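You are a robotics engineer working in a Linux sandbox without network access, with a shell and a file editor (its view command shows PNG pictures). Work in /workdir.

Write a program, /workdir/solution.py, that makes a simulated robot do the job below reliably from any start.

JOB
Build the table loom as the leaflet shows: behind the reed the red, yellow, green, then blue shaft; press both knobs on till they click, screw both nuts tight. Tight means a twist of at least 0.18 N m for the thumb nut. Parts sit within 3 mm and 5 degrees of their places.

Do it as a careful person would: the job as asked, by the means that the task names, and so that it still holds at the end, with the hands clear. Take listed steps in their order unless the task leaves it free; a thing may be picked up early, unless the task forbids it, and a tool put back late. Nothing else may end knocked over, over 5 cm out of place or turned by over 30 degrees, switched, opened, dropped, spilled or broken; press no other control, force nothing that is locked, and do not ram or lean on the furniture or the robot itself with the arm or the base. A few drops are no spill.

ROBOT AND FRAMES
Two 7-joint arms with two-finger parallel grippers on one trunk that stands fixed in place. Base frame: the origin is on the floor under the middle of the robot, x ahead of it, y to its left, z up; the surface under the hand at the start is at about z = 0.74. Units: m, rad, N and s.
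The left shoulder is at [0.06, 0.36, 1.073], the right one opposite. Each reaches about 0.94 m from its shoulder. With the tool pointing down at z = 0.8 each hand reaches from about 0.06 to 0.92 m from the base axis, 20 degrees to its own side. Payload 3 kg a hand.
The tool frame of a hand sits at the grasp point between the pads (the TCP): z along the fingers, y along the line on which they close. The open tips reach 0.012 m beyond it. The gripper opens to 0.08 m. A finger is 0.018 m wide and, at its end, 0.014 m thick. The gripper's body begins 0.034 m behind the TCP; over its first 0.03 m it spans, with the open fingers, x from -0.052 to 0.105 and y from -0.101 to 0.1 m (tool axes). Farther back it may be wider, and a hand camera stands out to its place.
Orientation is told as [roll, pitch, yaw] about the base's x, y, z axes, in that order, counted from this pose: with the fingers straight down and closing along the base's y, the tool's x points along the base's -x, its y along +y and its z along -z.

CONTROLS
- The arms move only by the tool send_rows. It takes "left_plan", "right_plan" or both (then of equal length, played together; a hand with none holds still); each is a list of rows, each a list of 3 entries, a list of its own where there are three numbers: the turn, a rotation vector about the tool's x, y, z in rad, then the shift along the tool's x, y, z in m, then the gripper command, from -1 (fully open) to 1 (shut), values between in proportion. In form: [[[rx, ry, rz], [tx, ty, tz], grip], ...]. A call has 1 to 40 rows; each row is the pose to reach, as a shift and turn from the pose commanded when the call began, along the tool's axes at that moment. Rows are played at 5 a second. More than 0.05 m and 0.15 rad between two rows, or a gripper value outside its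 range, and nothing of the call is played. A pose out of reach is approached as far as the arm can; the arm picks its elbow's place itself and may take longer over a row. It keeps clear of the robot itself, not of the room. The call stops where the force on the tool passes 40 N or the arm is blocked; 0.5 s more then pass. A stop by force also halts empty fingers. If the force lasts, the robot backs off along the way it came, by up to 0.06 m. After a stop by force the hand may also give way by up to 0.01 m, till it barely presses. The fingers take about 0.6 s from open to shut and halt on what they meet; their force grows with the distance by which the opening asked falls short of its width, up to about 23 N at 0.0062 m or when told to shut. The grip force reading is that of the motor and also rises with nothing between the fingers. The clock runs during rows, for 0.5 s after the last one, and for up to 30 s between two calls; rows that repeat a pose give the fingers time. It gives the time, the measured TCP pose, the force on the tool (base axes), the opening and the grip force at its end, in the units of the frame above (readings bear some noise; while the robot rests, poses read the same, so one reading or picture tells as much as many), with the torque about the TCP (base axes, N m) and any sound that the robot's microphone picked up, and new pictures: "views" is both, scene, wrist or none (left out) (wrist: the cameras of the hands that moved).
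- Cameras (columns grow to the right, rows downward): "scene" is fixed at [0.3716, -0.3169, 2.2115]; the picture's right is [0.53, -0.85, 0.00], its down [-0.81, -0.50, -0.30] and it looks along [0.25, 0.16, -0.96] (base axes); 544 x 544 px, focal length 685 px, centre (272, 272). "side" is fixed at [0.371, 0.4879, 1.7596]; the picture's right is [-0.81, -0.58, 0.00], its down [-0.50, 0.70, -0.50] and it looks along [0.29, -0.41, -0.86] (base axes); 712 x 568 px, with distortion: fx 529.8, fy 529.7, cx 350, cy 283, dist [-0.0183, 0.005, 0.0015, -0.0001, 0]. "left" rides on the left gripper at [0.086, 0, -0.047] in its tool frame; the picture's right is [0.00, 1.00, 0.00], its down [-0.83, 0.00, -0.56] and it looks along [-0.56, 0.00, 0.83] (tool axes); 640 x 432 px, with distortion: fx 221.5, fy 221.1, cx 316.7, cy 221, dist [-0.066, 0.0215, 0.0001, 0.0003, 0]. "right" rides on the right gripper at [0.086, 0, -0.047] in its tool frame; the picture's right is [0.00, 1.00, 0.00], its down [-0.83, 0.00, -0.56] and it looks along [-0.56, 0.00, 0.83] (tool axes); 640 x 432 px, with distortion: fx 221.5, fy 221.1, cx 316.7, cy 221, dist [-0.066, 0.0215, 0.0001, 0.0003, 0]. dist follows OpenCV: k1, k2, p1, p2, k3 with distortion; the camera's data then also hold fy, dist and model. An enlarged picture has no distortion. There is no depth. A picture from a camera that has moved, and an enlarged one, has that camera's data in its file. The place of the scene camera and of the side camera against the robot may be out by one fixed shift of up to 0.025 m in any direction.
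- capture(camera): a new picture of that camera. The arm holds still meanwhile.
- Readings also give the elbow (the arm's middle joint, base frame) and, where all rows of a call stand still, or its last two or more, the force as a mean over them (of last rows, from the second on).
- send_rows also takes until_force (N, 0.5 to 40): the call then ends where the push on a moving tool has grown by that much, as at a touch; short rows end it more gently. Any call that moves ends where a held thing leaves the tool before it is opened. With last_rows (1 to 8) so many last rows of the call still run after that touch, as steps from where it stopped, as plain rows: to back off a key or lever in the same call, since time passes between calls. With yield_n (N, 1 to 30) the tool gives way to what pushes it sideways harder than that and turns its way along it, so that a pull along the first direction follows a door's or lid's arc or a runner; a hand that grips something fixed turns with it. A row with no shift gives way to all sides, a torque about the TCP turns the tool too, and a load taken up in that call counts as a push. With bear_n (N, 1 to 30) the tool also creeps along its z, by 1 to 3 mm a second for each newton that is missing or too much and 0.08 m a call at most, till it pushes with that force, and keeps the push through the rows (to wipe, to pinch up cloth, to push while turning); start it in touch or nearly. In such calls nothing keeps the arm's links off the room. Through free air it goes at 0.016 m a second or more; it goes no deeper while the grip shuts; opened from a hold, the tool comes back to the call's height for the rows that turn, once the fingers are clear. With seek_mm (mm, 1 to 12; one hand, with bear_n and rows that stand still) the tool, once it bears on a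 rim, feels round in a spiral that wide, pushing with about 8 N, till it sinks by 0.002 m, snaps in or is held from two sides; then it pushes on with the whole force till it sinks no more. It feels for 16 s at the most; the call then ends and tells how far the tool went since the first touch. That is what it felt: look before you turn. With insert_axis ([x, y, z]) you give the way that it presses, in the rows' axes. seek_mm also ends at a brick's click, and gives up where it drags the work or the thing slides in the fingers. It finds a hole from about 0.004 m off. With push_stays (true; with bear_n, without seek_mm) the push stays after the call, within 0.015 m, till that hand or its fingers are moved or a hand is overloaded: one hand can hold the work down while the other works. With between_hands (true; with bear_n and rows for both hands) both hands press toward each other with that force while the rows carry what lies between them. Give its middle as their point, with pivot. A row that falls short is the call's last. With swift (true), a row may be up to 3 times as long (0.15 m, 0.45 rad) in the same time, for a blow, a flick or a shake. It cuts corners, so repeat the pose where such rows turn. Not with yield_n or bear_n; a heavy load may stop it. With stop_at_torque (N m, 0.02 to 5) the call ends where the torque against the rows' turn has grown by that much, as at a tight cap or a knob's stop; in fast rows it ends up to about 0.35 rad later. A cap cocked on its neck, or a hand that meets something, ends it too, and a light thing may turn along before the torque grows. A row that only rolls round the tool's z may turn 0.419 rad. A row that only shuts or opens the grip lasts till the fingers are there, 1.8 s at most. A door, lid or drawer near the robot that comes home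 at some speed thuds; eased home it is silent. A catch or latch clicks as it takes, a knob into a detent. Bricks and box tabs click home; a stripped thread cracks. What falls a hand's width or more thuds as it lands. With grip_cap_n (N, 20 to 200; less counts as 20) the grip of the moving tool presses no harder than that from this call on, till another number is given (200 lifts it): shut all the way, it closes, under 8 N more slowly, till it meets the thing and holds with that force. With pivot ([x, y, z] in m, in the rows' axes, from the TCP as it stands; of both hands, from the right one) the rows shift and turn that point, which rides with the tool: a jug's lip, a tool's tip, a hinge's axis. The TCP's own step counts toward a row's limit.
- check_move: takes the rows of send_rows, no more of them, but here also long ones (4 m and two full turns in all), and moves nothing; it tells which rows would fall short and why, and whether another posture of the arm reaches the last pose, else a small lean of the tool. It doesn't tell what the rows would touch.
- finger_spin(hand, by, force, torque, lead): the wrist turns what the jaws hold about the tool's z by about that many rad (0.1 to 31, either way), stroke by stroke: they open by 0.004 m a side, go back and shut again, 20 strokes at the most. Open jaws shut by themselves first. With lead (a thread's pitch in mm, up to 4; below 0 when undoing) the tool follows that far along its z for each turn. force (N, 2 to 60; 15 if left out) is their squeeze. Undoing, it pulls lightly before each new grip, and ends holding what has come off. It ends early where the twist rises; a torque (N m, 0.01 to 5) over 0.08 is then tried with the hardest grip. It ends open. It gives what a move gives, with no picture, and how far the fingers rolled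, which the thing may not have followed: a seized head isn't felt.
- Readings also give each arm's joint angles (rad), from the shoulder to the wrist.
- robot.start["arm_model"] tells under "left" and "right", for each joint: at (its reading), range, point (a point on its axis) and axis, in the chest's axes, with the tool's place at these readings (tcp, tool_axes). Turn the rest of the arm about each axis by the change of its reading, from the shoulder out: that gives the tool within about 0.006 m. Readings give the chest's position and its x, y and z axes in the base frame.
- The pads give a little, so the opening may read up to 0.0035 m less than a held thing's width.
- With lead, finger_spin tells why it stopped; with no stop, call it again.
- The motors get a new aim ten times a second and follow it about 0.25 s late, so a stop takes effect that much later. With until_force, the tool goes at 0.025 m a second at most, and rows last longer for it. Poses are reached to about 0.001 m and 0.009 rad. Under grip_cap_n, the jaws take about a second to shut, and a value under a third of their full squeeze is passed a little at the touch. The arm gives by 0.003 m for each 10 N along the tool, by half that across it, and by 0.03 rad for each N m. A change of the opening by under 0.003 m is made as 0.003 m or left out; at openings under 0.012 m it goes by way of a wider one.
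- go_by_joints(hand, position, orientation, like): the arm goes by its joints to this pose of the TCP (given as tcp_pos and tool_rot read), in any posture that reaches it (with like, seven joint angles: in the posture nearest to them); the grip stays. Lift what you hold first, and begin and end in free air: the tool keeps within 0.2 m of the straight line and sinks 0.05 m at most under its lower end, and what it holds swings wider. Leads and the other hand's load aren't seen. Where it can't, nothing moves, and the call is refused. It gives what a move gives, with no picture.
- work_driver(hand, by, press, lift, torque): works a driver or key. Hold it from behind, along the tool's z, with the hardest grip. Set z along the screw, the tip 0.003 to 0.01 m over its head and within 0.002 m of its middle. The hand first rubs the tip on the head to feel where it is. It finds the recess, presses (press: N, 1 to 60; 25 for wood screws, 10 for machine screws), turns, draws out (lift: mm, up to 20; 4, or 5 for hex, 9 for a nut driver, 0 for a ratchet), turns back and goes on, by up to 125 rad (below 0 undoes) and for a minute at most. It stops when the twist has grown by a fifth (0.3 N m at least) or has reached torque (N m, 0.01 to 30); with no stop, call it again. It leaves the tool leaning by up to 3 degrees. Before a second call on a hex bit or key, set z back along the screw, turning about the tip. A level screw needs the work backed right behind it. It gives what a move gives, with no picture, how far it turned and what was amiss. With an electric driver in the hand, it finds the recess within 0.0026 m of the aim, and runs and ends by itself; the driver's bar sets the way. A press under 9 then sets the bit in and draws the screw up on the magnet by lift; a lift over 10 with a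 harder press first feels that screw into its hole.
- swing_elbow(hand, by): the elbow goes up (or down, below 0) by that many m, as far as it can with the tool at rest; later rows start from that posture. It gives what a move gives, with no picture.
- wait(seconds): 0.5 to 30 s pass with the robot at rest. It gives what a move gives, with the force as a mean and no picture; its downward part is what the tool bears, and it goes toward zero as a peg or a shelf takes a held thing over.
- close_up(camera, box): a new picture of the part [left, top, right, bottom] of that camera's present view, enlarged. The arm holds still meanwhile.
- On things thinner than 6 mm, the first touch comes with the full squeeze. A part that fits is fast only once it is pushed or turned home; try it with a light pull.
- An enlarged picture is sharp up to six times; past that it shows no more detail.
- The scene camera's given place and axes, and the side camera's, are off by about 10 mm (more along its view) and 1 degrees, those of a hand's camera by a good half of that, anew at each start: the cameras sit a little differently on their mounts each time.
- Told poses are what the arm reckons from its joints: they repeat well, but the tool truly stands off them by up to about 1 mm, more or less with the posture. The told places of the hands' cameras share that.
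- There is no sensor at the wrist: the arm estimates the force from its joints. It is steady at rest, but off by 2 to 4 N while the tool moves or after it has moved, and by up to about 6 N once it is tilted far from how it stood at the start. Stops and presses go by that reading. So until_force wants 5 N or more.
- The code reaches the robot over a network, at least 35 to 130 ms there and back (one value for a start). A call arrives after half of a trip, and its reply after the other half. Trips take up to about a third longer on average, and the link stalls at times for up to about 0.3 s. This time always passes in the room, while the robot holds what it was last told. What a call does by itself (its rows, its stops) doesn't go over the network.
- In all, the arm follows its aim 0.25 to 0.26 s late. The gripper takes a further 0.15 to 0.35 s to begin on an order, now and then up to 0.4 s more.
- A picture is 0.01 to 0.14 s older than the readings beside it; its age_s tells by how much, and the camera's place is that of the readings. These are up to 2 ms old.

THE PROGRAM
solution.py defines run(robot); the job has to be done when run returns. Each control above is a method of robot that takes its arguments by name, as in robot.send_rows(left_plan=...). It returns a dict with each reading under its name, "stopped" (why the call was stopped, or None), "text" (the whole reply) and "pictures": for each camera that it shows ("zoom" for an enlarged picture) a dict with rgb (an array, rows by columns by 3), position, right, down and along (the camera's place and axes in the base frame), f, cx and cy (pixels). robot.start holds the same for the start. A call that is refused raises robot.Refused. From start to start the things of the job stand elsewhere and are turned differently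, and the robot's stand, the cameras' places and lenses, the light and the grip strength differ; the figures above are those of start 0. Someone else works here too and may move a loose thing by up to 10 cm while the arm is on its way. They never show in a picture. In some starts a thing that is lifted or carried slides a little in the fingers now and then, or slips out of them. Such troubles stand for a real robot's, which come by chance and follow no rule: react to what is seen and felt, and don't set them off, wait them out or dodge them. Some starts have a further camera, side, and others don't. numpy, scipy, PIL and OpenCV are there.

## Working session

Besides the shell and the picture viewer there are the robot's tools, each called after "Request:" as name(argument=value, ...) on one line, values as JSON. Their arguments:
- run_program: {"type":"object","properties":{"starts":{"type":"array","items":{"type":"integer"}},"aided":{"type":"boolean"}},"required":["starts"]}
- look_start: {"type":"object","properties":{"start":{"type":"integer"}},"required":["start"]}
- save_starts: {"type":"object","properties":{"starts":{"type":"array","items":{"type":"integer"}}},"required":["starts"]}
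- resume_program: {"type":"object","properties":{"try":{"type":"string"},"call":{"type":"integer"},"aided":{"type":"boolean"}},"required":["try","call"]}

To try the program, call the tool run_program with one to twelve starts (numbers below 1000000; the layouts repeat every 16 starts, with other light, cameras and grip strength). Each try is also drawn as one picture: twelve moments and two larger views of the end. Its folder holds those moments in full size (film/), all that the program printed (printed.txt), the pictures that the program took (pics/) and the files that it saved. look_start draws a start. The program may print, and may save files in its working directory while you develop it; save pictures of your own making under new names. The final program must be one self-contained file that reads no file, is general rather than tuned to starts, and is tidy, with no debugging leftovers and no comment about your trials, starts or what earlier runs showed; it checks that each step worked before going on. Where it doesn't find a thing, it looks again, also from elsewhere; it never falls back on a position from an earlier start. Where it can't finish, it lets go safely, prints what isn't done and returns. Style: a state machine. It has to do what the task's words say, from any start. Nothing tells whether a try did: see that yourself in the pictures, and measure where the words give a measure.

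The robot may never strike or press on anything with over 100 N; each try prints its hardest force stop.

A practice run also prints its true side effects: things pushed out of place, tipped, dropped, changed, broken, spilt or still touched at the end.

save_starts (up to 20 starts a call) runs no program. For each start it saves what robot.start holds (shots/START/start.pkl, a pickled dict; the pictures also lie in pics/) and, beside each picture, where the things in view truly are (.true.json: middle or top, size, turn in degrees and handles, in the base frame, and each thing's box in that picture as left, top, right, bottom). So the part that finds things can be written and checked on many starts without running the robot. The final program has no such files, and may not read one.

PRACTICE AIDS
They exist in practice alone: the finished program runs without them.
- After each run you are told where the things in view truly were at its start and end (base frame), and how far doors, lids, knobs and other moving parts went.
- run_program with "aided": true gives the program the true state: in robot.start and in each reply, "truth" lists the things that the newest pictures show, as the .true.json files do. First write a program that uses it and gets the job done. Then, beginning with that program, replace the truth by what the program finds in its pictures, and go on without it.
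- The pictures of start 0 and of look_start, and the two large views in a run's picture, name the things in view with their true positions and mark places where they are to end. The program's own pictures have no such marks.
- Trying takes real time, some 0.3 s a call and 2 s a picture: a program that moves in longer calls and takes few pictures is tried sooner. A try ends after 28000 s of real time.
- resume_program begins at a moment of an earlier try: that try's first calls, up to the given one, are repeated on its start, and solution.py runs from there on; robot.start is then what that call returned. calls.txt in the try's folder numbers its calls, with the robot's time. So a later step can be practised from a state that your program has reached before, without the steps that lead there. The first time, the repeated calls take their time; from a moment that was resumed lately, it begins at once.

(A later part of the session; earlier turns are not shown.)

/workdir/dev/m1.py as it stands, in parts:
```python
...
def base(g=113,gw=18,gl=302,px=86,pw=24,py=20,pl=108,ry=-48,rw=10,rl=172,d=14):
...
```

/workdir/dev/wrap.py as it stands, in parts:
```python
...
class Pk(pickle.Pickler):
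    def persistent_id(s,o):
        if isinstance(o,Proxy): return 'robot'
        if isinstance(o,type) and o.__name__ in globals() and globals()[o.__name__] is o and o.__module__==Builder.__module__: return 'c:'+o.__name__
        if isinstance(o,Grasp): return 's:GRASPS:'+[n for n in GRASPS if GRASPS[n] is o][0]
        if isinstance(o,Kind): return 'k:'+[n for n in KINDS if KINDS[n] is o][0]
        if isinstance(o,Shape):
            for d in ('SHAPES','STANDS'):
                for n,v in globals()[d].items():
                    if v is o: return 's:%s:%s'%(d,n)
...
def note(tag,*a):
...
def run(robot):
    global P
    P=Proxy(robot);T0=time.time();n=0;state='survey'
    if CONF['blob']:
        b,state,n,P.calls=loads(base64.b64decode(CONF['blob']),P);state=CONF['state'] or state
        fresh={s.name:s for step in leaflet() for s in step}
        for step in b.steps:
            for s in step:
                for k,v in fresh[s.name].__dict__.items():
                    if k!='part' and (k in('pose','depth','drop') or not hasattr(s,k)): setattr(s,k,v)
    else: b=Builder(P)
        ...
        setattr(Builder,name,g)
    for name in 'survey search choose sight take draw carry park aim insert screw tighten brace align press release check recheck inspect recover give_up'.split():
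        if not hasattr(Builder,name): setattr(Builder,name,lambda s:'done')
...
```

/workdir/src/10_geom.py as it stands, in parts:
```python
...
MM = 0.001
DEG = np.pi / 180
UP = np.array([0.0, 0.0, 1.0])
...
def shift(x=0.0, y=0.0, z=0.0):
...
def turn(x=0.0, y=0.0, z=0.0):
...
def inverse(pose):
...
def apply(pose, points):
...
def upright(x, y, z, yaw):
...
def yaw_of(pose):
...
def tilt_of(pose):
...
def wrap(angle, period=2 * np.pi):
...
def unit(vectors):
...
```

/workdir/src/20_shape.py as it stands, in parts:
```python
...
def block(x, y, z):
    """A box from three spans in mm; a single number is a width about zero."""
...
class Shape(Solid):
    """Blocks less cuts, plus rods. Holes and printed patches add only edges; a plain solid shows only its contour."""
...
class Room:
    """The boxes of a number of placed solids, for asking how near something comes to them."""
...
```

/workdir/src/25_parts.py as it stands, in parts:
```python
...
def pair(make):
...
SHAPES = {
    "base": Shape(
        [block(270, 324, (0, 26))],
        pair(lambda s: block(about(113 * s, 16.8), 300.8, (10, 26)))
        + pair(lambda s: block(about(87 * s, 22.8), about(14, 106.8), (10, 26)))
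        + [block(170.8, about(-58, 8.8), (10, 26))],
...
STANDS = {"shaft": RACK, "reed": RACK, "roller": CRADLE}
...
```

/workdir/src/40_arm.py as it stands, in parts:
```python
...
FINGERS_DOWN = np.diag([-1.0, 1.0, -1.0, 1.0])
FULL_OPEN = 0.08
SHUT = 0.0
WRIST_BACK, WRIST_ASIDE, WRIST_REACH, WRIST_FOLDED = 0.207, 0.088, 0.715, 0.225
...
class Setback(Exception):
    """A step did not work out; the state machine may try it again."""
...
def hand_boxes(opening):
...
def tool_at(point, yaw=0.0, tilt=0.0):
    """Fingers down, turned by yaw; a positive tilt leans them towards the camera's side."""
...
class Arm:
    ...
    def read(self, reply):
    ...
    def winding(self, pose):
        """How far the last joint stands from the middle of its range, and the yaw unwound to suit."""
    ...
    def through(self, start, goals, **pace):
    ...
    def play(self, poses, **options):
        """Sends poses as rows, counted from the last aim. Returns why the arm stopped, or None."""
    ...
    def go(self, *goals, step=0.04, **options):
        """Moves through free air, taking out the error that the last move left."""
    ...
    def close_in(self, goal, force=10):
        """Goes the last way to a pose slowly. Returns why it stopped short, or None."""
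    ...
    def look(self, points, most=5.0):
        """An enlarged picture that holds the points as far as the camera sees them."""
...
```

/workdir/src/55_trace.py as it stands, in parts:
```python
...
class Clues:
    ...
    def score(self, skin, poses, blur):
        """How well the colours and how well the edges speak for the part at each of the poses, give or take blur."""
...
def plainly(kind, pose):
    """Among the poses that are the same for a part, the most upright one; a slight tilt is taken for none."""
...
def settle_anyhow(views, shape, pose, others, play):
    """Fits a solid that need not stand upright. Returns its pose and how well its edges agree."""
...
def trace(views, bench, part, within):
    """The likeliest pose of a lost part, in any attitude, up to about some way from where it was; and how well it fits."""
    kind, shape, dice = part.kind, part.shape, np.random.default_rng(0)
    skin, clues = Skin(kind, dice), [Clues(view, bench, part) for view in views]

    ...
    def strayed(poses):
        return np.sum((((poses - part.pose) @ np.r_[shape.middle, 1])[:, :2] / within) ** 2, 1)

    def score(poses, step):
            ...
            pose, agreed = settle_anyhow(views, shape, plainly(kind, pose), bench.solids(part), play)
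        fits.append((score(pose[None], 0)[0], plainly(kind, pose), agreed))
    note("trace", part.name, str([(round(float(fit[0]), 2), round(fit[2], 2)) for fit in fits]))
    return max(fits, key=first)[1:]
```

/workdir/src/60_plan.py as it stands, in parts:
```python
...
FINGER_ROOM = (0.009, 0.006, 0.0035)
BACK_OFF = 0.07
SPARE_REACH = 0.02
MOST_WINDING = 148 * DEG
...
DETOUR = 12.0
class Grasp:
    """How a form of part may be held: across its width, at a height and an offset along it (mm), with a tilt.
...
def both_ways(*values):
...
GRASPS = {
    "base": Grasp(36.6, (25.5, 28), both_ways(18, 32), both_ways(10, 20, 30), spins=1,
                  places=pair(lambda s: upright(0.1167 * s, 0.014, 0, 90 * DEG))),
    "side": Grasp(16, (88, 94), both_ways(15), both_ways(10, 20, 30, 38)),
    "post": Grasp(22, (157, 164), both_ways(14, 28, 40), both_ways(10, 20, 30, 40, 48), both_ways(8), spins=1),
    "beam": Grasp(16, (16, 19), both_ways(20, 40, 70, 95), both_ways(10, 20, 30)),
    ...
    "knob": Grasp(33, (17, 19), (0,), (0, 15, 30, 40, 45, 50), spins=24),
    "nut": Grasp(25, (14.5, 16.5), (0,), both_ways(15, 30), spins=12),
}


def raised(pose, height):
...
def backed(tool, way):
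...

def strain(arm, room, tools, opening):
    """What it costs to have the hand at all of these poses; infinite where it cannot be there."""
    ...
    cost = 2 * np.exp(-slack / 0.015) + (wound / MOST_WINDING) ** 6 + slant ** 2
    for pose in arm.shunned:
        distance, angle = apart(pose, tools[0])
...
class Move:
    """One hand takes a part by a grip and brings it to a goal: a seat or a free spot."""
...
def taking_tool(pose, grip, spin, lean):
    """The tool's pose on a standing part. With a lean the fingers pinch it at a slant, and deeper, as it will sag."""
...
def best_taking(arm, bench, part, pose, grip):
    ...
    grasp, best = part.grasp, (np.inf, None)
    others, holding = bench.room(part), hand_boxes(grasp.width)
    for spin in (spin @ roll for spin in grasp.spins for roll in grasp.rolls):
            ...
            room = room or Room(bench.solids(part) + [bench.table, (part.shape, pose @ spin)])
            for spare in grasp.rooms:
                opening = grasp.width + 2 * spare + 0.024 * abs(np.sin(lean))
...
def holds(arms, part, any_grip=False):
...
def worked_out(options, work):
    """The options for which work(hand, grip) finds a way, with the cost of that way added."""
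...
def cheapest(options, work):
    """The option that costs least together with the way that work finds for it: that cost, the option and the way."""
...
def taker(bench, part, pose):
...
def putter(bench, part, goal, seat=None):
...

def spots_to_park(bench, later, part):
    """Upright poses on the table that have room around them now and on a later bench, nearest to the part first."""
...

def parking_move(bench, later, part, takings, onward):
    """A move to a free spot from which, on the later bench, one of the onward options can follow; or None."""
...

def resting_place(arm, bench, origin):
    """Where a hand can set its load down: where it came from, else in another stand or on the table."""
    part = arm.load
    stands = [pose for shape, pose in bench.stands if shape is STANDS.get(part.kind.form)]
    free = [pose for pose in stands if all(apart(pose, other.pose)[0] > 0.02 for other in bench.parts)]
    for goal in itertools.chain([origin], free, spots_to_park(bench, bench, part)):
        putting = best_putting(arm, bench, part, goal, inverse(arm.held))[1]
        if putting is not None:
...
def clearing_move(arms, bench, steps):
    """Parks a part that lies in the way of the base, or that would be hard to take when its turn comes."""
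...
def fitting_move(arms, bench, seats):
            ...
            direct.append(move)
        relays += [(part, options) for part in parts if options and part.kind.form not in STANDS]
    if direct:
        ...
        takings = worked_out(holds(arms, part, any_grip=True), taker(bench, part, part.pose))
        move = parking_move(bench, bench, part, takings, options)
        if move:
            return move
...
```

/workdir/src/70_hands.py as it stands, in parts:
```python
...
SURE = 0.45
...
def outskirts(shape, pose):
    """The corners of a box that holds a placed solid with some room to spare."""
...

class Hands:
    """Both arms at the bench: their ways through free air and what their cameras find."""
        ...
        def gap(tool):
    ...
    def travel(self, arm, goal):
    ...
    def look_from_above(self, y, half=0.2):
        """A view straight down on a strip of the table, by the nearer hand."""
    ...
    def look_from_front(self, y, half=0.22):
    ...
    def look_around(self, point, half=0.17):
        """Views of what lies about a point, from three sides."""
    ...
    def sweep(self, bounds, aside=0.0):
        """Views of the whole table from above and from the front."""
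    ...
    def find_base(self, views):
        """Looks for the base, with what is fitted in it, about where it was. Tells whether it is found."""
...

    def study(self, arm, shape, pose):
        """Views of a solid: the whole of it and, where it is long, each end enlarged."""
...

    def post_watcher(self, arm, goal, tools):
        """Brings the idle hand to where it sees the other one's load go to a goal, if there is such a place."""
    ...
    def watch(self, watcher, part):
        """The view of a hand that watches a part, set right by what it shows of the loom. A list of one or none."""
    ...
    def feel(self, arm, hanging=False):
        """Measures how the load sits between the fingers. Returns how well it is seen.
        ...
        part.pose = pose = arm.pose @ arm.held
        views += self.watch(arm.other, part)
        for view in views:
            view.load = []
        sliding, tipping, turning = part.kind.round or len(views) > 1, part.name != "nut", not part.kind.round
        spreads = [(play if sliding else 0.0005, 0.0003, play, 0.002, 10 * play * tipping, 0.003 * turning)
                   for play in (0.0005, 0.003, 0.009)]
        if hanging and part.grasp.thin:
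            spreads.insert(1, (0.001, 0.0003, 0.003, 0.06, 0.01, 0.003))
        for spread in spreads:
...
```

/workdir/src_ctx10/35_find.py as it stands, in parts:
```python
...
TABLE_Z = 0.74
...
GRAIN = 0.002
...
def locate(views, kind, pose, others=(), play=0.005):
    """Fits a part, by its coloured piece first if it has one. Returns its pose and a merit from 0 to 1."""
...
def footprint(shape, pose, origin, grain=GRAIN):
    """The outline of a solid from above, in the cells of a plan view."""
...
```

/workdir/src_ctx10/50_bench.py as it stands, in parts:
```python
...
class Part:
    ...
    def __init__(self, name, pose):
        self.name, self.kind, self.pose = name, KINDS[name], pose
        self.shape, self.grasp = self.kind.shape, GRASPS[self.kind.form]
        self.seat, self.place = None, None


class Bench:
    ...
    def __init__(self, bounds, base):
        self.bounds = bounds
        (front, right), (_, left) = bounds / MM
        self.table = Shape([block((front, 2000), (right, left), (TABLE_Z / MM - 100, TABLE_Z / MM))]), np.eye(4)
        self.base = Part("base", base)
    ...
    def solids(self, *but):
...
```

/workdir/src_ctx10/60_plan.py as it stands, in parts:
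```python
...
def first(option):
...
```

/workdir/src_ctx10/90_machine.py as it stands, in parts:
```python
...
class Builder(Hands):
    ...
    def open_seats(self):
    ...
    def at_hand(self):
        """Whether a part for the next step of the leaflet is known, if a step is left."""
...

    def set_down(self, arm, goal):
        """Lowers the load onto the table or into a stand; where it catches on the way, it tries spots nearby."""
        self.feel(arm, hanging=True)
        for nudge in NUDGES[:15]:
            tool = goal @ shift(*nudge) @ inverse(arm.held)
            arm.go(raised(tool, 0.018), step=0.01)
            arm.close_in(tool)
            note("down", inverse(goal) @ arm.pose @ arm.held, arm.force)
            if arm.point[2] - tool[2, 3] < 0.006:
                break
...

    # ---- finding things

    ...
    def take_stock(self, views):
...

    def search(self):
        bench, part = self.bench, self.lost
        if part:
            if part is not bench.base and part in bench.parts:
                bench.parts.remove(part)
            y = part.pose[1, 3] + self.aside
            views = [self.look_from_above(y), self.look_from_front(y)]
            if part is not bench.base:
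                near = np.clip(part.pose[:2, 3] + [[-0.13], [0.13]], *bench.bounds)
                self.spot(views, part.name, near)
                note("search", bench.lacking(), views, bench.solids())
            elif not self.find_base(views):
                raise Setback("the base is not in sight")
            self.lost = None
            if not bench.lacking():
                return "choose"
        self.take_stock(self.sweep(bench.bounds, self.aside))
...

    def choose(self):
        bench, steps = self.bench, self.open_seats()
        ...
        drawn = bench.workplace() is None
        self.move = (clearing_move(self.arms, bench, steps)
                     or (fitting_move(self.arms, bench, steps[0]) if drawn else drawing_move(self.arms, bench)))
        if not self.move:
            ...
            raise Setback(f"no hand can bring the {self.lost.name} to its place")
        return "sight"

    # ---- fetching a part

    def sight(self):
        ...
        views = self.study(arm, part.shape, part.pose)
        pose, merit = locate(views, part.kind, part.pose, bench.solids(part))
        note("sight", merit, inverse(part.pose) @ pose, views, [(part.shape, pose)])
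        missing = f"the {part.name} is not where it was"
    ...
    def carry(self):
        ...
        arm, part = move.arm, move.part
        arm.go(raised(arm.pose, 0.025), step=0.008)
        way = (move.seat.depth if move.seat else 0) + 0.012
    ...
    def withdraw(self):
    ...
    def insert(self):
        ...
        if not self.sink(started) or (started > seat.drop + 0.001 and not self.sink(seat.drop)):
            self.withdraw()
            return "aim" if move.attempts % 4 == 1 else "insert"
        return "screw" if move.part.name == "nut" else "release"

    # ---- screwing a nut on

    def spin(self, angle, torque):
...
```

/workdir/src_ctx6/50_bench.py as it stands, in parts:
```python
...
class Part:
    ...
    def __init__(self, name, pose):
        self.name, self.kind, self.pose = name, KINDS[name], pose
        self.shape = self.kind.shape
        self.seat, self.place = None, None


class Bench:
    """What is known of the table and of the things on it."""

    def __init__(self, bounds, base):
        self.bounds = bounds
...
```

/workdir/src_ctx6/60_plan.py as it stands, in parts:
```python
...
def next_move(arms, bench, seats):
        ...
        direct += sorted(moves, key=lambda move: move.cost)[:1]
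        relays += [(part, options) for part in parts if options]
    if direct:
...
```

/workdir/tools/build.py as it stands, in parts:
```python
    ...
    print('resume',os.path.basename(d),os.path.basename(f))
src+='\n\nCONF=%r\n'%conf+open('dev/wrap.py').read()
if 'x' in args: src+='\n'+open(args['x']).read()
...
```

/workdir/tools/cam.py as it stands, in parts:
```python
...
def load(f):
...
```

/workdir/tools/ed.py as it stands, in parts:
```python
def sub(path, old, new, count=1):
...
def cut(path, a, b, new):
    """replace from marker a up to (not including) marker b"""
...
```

```bash
cd /workdir && cat > src/65_fallen.py <<'E'
# ---------------------------------------------------------------- parts that have fallen over
# No finger gets under a part that lies on its face, except where it overhangs the table's edge. A narrow part is
# picked up sideways and stood there by a level hand; a broad one is pushed there for a level hand to take it.

INSET = 0.014
LATTICE, HEADINGS, LONGEST_PUSH = 0.01, 24, 30
BEND = 2 * np.pi / HEADINGS / (4 * LATTICE)
SPLAY, STANDOFF = 0.065, 0.015


def standing_move(arms, bench, part):
    """The move that takes a narrow part sideways and stands it over the table's edge, or None."""
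    takings = worked_out(holds(arms, part, any_grip=True), taker(bench, part, part.pose))
    (front, right), (_, left) = bench.bounds
    spots = [upright(front + INSET, y, TABLE_Z, yaw) for y in np.arange(right + 0.15, left - 0.15, 0.05)
             for yaw in np.arange(0, np.pi, 15 * DEG)]
    moves = []
    for spot in vacant(bench, bench, part, spots):
        cost, option, goal = cheapest(takings, putter(bench, part, spot))
        moves += [Move(cost, option[1], part, option[2], option[3], goal)] if option else []
        if len(moves) == 8:
            break
    return min(moves, key=lambda move: move.cost, default=None)


class Push:
    """A hand, with its fingers at an opening, goes through poses and pushes a part to about a goal."""

    def __init__(self, arm, part, opening, tools, goal):
        self.arm, self.part, self.opening, self.tools, self.goal = arm, part, opening, tools, goal
        self.seat, self.turns = None, 0


def stroke(heading, bend, cells):
    """How far along x and y a part goes on a straight or bent way of so many cells, and how far it turns."""
    turned = bend * cells * LATTICE
    chord = cells * LATTICE * np.sinc(turned / (2 * np.pi))
    return chord * np.cos(heading + turned / 2), chord * np.sin(heading + turned / 2), turned


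class Chart:
    """For each heading and place of a part that lies flat: the toll on passing there, and the cost of the way on."""

    def __init__(self, arms, bench, part):
        self.part, self.halves = part, np.array([part.shape.bounds[1, 0], part.kind.height / 2])
        self.middle = self.halves[1] * UP
        self.origin = bench.bounds[0] + (INSET, 0.05)
        self.strokes = [(quarter, bend) for quarter in range(4) for bend in both_ways(BEND)
                        if not bend or self.halves[quarter % 2] < self.halves[1 - quarter % 2]]
        burden = np.maximum(~bench.free, bench.cells([[(other.shape, other.pose)] for other in bench.parts if other is not part]))
        burden = np.maximum(burden, 0.15 * bench.cells([[stand] for stand in bench.stands])).astype(np.float32)
        first_cell, spacing = np.rint((self.origin - bench.bounds[0]) / GRAIN).astype(int), round(LATTICE / GRAIN)
        overlaps = []
        for yaw in np.arange(HEADINGS) * 2 * np.pi / HEADINGS:
            cover = np.zeros((181, 181), np.float32)
            cv2.fillConvexPoly(cover, footprint(part.shape, self.laid(0.18, 0.18, yaw), np.zeros(2)), 1)
            overlap = cv2.filter2D(burden, -1, cv2.dilate(cover, np.ones((11, 11))), borderType=cv2.BORDER_CONSTANT)
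            overlaps.append(overlap[first_cell[0]::spacing, first_cell[1]:-first_cell[1]:spacing])
        self.toll = LATTICE * (1 + 0.1 * np.array(overlaps))
        self.toll[:, :4] *= 3
        self.onward = np.full(self.toll.shape, np.inf)
        self.mark_goals(arms, bench)
        for _ in range(5):
            self.spread()

    def laid(self, x, y, yaw):
        """The part's pose when it lies flat on the table with its middle at x, y."""
        face = turn(x=np.sign(self.part.pose[2, 1]) * np.pi / 2)
        return upright(x, y, TABLE_Z + self.part.shape.bounds[1, 1], yaw) @ face @ shift(*-self.middle)

    def cell(self, pose):
        """The index of the chart for a pose, or None beyond the chart."""
        place = np.rint((apply(pose, self.middle)[:2] - self.origin) / LATTICE).astype(int)
        inside = np.all((place >= 0) & (place < self.toll.shape[1:]))
        return (round(yaw_of(pose) * HEADINGS / (2 * np.pi)) % HEADINGS, *place) if inside else None

    def mark_goals(self, arms, bench):
        """Enters the clear places at the table's edge where a level hand can take the part."""
        for heading, column in itertools.product(range(HEADINGS), range(2, self.toll.shape[2], 5)):
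            pose = self.laid(*self.origin + (0, column * LATTICE), heading * 2 * np.pi / HEADINGS)
            if pose[0, 2] < -0.4 and self.toll[heading, 0, column] < 6 * LATTICE:
                cost = cheapest(holds(arms, self.part)[:60], taker(bench, self.part, pose))[0]
                self.onward[heading, 0, column - 2:column + 3] = 0.04 * cost

    def spread(self):
        """Lowers the cost of the way on wherever one more push leads to a cheaper place."""
        margin, (rows, columns) = LONGEST_PUSH, self.toll.shape[1:]
        toll, onward = (np.pad(field, ((0, 0), (margin, margin), (margin, margin)), constant_values=np.inf)
                        for field in (self.toll, self.onward))
        for heading, (quarter, bend) in itertools.product(range(HEADINGS), self.strokes):
            paid = 0.25
            for cells in range(1, LONGEST_PUSH + 1):
                *way, turned = stroke((heading / HEADINGS + quarter / 4) * 2 * np.pi, bend, cells)
                row, column = margin + np.rint(np.array(way) / LATTICE).astype(int)
                there = np.s_[(heading + round(turned * HEADINGS / (2 * np.pi))) % HEADINGS, row:row + rows, column:column + columns]
                paid = paid + toll[there]
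                if not bend or cells % 4 == 0:
                    self.onward[heading] = np.minimum(self.onward[heading], paid + onward[there])

    def pushes(self):
        """The pushes that may come first, cheapest first: their cost, stroke, and the motions of the part."""
        pose, found = self.part.pose, []
        centre = shift(*apply(pose, self.middle))
        for quarter, bend in self.strokes:
            paid, motions = 0.0, []
            for cells in range(1, LONGEST_PUSH + 1):
                x, y, turned = stroke(yaw_of(pose) + quarter * np.pi / 2, bend, cells)
                motions.append(centre @ upright(x, y, 0, turned) @ inverse(centre))
                cell = self.cell(motions[-1] @ pose)
                if cell is None:
                    break
                paid += self.toll[cell]
                found.append((paid + self.onward[cell], quarter, bend, list(motions)))
        return sorted(found, key=first)

    def stances(self, quarter, bend):
        """How fingers may stand behind an edge: spread along it, or shut and end on. Yields cost, opening and pose."""
        pose, thickness = self.part.pose, self.part.shape.bounds[1, 1]
        heading = yaw_of(pose) + quarter * np.pi / 2
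        ahead, left = turn(z=heading)[:3, :2].T
        inward, along = pose[:3, [0, 2]].T[::(-1) ** quarter]
        depth, half = self.halves[::(-1) ** quarter]
        edge = apply(pose, self.middle) - depth * inward * np.sign(inward @ ahead)
        lever = -np.sign(bend) * min(half - 0.045, 0.6 * BEND * np.sum(self.halves ** 2))
        hands = [(0, SPLAY, 0, 0.009, lever)] * bool(abs(along[2]) < 0.25)
        hands += [(6 + 4 * abs(share), SHUT, np.pi / 2, 0.0135, share * half) for share in both_ways(0.3, 0.6) if not bend]
        for (cost, opening, across, back, aside), flip, tilt, deeper in itertools.product(
                hands, (0, np.pi), np.array(both_ways(20, 35, 50)) * DEG, (0.02, 0)):
            tip = edge + aside * along * np.sign(along @ left) - back * ahead
            tip[2] = max(TABLE_Z, tip[2] - thickness - deeper - 0.02 * abs(along[2])) + 0.0025 + 0.009 * abs(np.sin(tilt))
            if abs(inward[2]) < 0.5:
                yield cost + (not deeper), opening, tool_at(tip, heading + across + flip, tilt) @ shift(z=-0.012)


def pushing_move(arms, bench, part):
    """The first of the pushes that bring a broad part to the table's edge, or None."""
    chart, room, itself = Chart(arms, bench, part), bench.room(part), Room([(part.shape, part.pose)])
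    best, stances = (np.inf, None), {}
    for cost, quarter, bend, motions in chart.pushes():
        if cost >= best[0]:
            break
        standoff = shift(*-STANDOFF * turn(z=yaw_of(part.pose) + quarter * np.pi / 2)[:3, 0])
        if (quarter, bend) not in stances:
            stances[quarter, bend] = [
                (extra, arm, opening, tool) for extra, opening, tool in chart.stances(quarter, bend) for arm in arms
                if strain(arm, room, [standoff @ tool, raised(standoff @ tool, 0.03)], opening) < np.inf
                and itself.gap(hand_boxes(opening), standoff @ tool) > 0.002]
        for extra, arm, opening, tool in stances[quarter, bend]:
            tools = [motion @ tool for motion in [standoff, np.eye(4)] + motions]
            if cost + 0.03 * extra < best[0]:
                extra += strain(arm, room, tools[::-2], opening) + 20 * len(motions) * LATTICE * (opening == SHUT)
                best = min(best, (cost + 0.03 * extra, Push(arm, part, opening, tools, motions[-1] @ part.pose)), key=first)
    note("pushing", best[0], best[1] and (best[1].arm.name, best[1].opening, len(best[1].tools) - 2, round(tilt_of(best[1].tools[0] @ FINGERS_DOWN) / DEG)), best[1] and apply(best[1].goal, chart.middle) * 1e3, best[1] and yaw_of(best[1].goal) / DEG)
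    return best[1]


def rescuing_move(arms, bench):
    """The next move for a part that has fallen over so that no hand can take it by its top, or None."""
    for part in bench.parts:
        if part.grasp in SIDEWAYS.values():
            return standing_move(arms, bench, part)
        broad = part.kind.height > FULL_OPEN
        if broad and tilt_of(part.pose) > 10 * DEG and cheapest(holds(arms, part), taker(bench, part, part.pose))[0] > DETOUR:
            return pushing_move(arms, bench, part)
    return None


E
OMP_NUM_THREADS=1 python3 - <<'E'
import sys;sys.path.insert(0,'tools')
from ed import *
# bench
sub('50_bench.py','''        (front, right), (_, left) = bounds / MM
        self.table = Shape([block((front, 2000)''','''        (front, right), (_, left) = bounds / MM
        self.table = Shape([block((front - 8, 2000)''')
sub('50_bench.py','''        self.shape, self.grasp = self.kind.shape, GRASPS[self.kind.form]
        self.seat, self.place = None, None
''','''        self.shape = self.kind.shape
        self.seat, self.place = None, None

    @property
    def grasp(self):
        form = self.kind.form
        return SIDEWAYS[form] if form in SIDEWAYS and abs(self.pose[2, 1]) > 0.7 else GRASPS[form]
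''')
# plan
sub('60_plan.py','''    "nut": Grasp(25, (14.5, 16.5), (0,), both_ways(15, 30), spins=12),
}
''','''    "nut": Grasp(25, (14.5, 16.5), (0,), both_ways(15, 30, 45), spins=12),
}


def sideways(form):
    """The grasp across the height of a narrow part that lies on its face."""
    end, face, height = SHAPES[form].bounds[1] / MM
    return Grasp(height, (15 - face, 17 - face), both_ways(*np.arange(30, end - 20, 15)), both_ways(10, 20, 30), spins=1,
                 places=pair(lambda s: shift(z=height / 2 * MM) @ turn(x=s * 90 * DEG)))


SIDEWAYS = {form: sideways(form) for form in ("beam", "top", "cap")}
''')
cut('60_plan.py','def strain(','    for pose in arm.shunned','''def level(tool):
    """Whether a hand lies level at the height of the table top, as it can only in front of the table."""
    return abs(tool[2, 2]) < 0.17 and tool[2, 3] < TABLE_Z + 0.04


def attainable(arm, tool):
    """Whether an arm can hold its hand so. A level hand has to point well across the arm, from the arm's own side."""
    if not 0 <= arm.slack(tool) < WRIST_REACH - WRIST_FOLDED:
        return False
    wound = abs(arm.winding(tool)[0])
    if not level(tool):
        return wound < MOST_WINDING and -tool[2, 2] > np.cos(56 * DEG)
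    wrist = backed(tool, WRIST_BACK)[:3, 3]
    across = unit((wrist - arm.shoulder)[:2]) @ tool[:2, 2] < np.cos(50 * DEG)
    return across and wound < 90 * DEG and wrist[1] * arm.sign > 0.15


def lifting(part, pose, tool):
    """The tool's way as it lifts a part from pose. A level hand first stands the part up on its lower edge."""
    if not level(tool):
        return [raised(tool, LIFT)]
    face = np.sign(pose[2, 1])
    hinge = pose @ shift(y=-face * part.shape.bounds[1, 1])
    return [raised(hinge @ turn(x=-face * share * np.pi / 2) @ inverse(hinge) @ tool, LIFT * share ** 3)
            for share in np.arange(1, 7) / 6]


def strain(arm, room, tools, opening):
    """What it costs to have the hand at all of these poses; infinite where it cannot be there."""
    slack = min(arm.slack(tool) for tool in tools)
    if slack < 0 or not attainable(arm, tools[0]):
        return np.inf
    wound, slant = arm.winding(tools[0])[0], tilt_of(tools[0] @ FINGERS_DOWN)
    cost = 2 * np.exp(-slack / 0.015) + (wound / MOST_WINDING) ** 6 + slant ** 2
''')
sub('60_plan.py','BACK_OFF = 0.07\n','BACK_OFF, LIFT = 0.07, 0.025\n')
cut('60_plan.py','    others, holding = bench.room(part)','            for spare in grasp.rooms','''    others, holding = None, hand_boxes(grasp.width)
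    for spin in (spin @ roll for spin in grasp.spins for roll in grasp.rolls):
        room = None
        for lean in grasp.leans:
            tool = taking_tool(pose, grip, spin, lean)
            if (lean / 0.15) ** 2 > best[0] or not attainable(arm, tool):
                continue
            others = others or bench.room(part)
            if any(arm.slack(t) < 0 or others.gap(holding, t, 0.002) < 0.002 for t in lifting(part, pose, tool)):
                continue
            room = room or Room(bench.solids(part) + [bench.table, (part.shape, pose @ spin)])
            tools = [tool, backed(tool, 0.02), backed(tool, 0.045)]
''')
cut('60_plan.py','def spots_to_park','def parking_move','''def vacant(bench, later, part, poses):
    """Those poses of a part that have room around them now and on a later bench, nearest to the part first."""
    taken = [[solid] for solid in bench.solids(part) + later.solids(part)]
    blocked = ~bench.free | bench.cells(taken + [[(b.base.shape, b.base.pose) for b in (bench, later)]], 0.022)
    for pose in sorted(poses, key=lambda pose: np.linalg.norm(pose[:3, 3] - part.pose[:3, 3])):
        if not (bench.cells([[(part.shape, pose)]]) & blocked).any():
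            yield pose


def spots_to_park(bench, later, part):
    """Vacant poses in which a part stands wholly on the table."""
    low, high = bench.bounds + [[0.01, 0.02], [0.0, -0.02]]
    yaws = [0] if part.kind.round else np.arange(0, np.pi * (1 + part.kind.flips), np.pi / 4)
    poses = np.array([upright(x, y, TABLE_Z - part.shape.bounds[0, 2], yaw)
                      for x in np.arange(low[0] + 0.002 + part.shape.bounds[1, 1], 0.9, 0.03)
                      for y in np.arange(bench.bounds[0, 1], high[1], 0.03) for yaw in yaws])
    corners = part.shape.corners @ poses[:, :2, :3].transpose(0, 2, 1) + poses[:, None, :2, 3]
    return vacant(bench, later, part, poses[np.all((corners > low) & (corners < high), (1, 2))])


''')
cut('60_plan.py','def resting_place','        putting = best_putting','''def resting_place(arm, bench, origin):
    """Where a hand can set its load down: on the table, or where it came from unless that is a narrow slot."""
    part = arm.load
    for goal in itertools.chain([] if part.grasp.thin else [origin], spots_to_park(bench, bench, part)):
''')
sub('60_plan.py','for part in parts if options and part.kind.form not in STANDS]','for part in parts if options]')
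sub('60_plan.py','''        move = parking_move(bench, bench, part, takings, options)
''','''        move = takings and parking_move(bench, bench, part, takings, options)
''')
# hands
cut('70_hands.py','    def study(self','    def post_watcher','''    def find_part(self, part, aside):
        """Looks for a part about where it was, then all over the table. Tells whether it is found."""
        bench, point = self.bench, apply(part.pose, part.shape.middle) + (0, aside, 0)
        pose, merit = trace(self.look_around(point), bench, part, 0.25)
        if merit < SURE:
            pose, merit = trace(self.sweep(bench.bounds, aside), bench, part, 2.0)
        if merit > SURE:
            part.pose = pose
        return merit > SURE

    def study(self, arm, shape, pose):
        """Views of a solid: the whole of it and, where it is long, each end enlarged."""
        ends = shape.bounds[:, 0] if shape.bounds[1, 0] > 0.05 else []
        return [arm.look(outskirts(shape, pose))] + [arm.look(apply(pose, end_of(shape, end))) for end in ends]

''')
sub('70_hands.py','''class Hands:''','''def end_of(shape, x):
    """The corners of a box that holds the piece of a solid near x."""
    return np.c_[np.clip(shape.corners[:, 0], x - 0.06, x + 0.06), shape.corners[:, 1:]]


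class Hands:''')
cut('70_hands.py','''        views += self.watch(arm.other, part)
''','''        spreads = [(play if''','''        watched, swinging = self.watch(arm.other, part), hanging and part.grasp.thin
        if swinging:
            near = np.sign((inverse(arm.held) @ arm.lens)[0, 3]) * part.shape.bounds[1, 0]
            views.append(arm.look(apply(pose, end_of(part.shape, near)[::2])))
        views += watched
        for view in views:
            view.load = []
        sliding, tipping, turning = part.kind.round or watched, part.name != "nut", not part.kind.round
''')
sub('70_hands.py','        if hanging and part.grasp.thin:\n            spreads','        if swinging:\n            spreads')
# trace
sub('55_trace.py','''        fits.append((score(pose[None], 0)[0], plainly(kind, pose), agreed))
''','''        twin = any(other is shape and np.linalg.norm((at - pose) @ middle) < 0.012 for other, at in bench.solids(part))
        fits.append((score(pose[None], 0)[0], plainly(kind, pose), agreed * (not twin)))
''')
sub('55_trace.py','@ np.r_[shape.middle, 1])[:, :2]','@ middle)[:, :2]')
sub('55_trace.py','''    kind, shape, dice = part.kind, part.shape, np.random.default_rng(0)
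''','''    kind, shape, middle, dice = part.kind, part.shape, np.r_[part.shape.middle, 1], np.random.default_rng(0)
''')
sub('55_trace.py','''    note("trace", part.name, str([(round(float(fit[0]), 2), round(fit[2], 2)) for fit in fits]))
''','''    note("trace", part.name, str([(round(float(fit[0]), 2), round(fit[2], 2)) for fit in fits]), apply(max(fits, key=first)[1], shape.middle) * 1e3, yaw_of(max(fits, key=first)[1]) / DEG, max(fits, key=first)[1][2, :3] * 100, views, [(shape, max(fits, key=first)[1])])
''')
# machine
cut('90_machine.py','    def set_down','    # ---- finding things','''    def set_down(self, arm, goal):
        self.feel(arm, hanging=True)
        tool = goal @ inverse(arm.held)
        arm.go(raised(tool, 0.012), step=0.01)
        arm.close_in(tool)
        note("down", inverse(goal) @ arm.pose @ arm.held, arm.force)
        arm.load.pose = goal

''')
cut('90_machine.py','    def search(self)','    def choose','''    def search(self):
        bench, part = self.bench, self.lost
        if part is bench.base:
            y = part.pose[1, 3] + self.aside
            found = self.find_base([self.look_from_above(y), self.look_from_front(y)])
        elif part:
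            found = self.find_part(part, self.aside / 3)
        else:
            self.take_stock(self.sweep(bench.bounds, self.aside))
            found = self.at_hand()
        if not found:
            raise Setback(f"no {part.name if part else self.open_seats()[0][0].kind} is in sight")
        self.lost = None
        return "choose"

''')
sub('90_machine.py','''        self.move = (clearing_move(self.arms, bench, steps)
''','''        self.move = (rescuing_move(self.arms, bench) or clearing_move(self.arms, bench, steps)
''')
sub('90_machine.py','''        return "sight"

    # ---- fetching a part
''','''        return "push" if isinstance(self.move, Push) else "sight"

    # ---- fetching a part

    def push(self):
        move = self.move
        arm, start = move.arm, move.tools[0]
        arm.opening, self.lost = move.opening, move.part
        self.travel(arm, raised(start, 0.03))
        arm.close_in(raised(start, -0.005), 6)
        rise = arm.point[2] + 0.0015 - start[2, 3]
        note("finger down", rise * 1e3, arm.force)
        arm.aim = arm.pose
        stopped = arm.play([raised(tool, rise) for tool in arm.through(start, move.tools, step=0.011)], until_force=18)
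        note("pushed", stopped, inverse(move.tools[-1]) @ arm.pose, arm.force)
        move.part.pose = move.goal
        arm.go(raised(arm.pose @ inverse(move.tools[1]) @ start, 0.03), step=0.01)
        if stopped:
            arm.shunned.append(arm.pose)
            raise Setback(f"the {move.part.name} has met something")
        return "search"
''')
sub('90_machine.py','''        pose, merit = locate(views, part.kind, part.pose, bench.solids(part))
''','''        if tilt_of(part.pose) < 2 * DEG:
            pose, merit = locate(views, part.kind, part.pose, bench.solids(part))
        else:
            pose, merit = settle_anyhow(views, part.shape, part.pose, bench.solids(part), 0.003)
''')
sub('90_machine.py','arm.go(raised(arm.pose, 0.025), step=0.008)','arm.go(*lifting(part, arm.pose @ arm.held, arm.pose), step=0.008)')
sub('90_machine.py','''            self.withdraw()
            return "aim" if move.attempts % 4 == 1 else "insert"
''','''            self.withdraw()
            if move.attempts % 4 == 1:
                return "aim"
            self.feel(move.arm, hanging=True)
            return "insert"
''')
s=open('dev/wrap.py').read()
s=s.replace("'survey search choose sight","'survey search choose push sight")
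s=s.replace("        if isinstance(o,Grasp): return 's:GRASPS:'+[n for n in GRASPS if GRASPS[n] is o][0]\n","")
open('dev/wrap.py','w').write(s)
E
python3 tools/build.py final && python3 tools/lint.py
```

```text
undefined {}
attrs unknown {'close_up': 976, 'integers': 1219, 'default_rng': 1276, 'send_rows': 1946, 'finger_spin': 955, 'go_by_joints': 962, 'choice': 1148, 'permutation': 1158, 'uniform': 1222, 'Refused': 2579, 'normal': 1155, 'exponential': 1226}
unused ['_']
long [1013, 1221, 1732, 1777, 1844] lines 2586
```

```bash
cd /workdir && ls && wc -l src/*.py
```

```text
dev
log.txt
pics
runs
shots
solution.py
src
src_ctx10
src_ctx6
src_ctx9
start0
tmp
tools
    87 src/10_geom.py
   190 src/20_shape.py
    47 src/25_parts.py
   214 src/30_view.py
   239 src/35_find.py
   206 src/40_arm.py
   149 src/50_bench.py
   173 src/55_trace.py
   379 src/60_plan.py
   167 src/65_fallen.py
   304 src/70_hands.py
   458 src/90_machine.py
  2613 total
```

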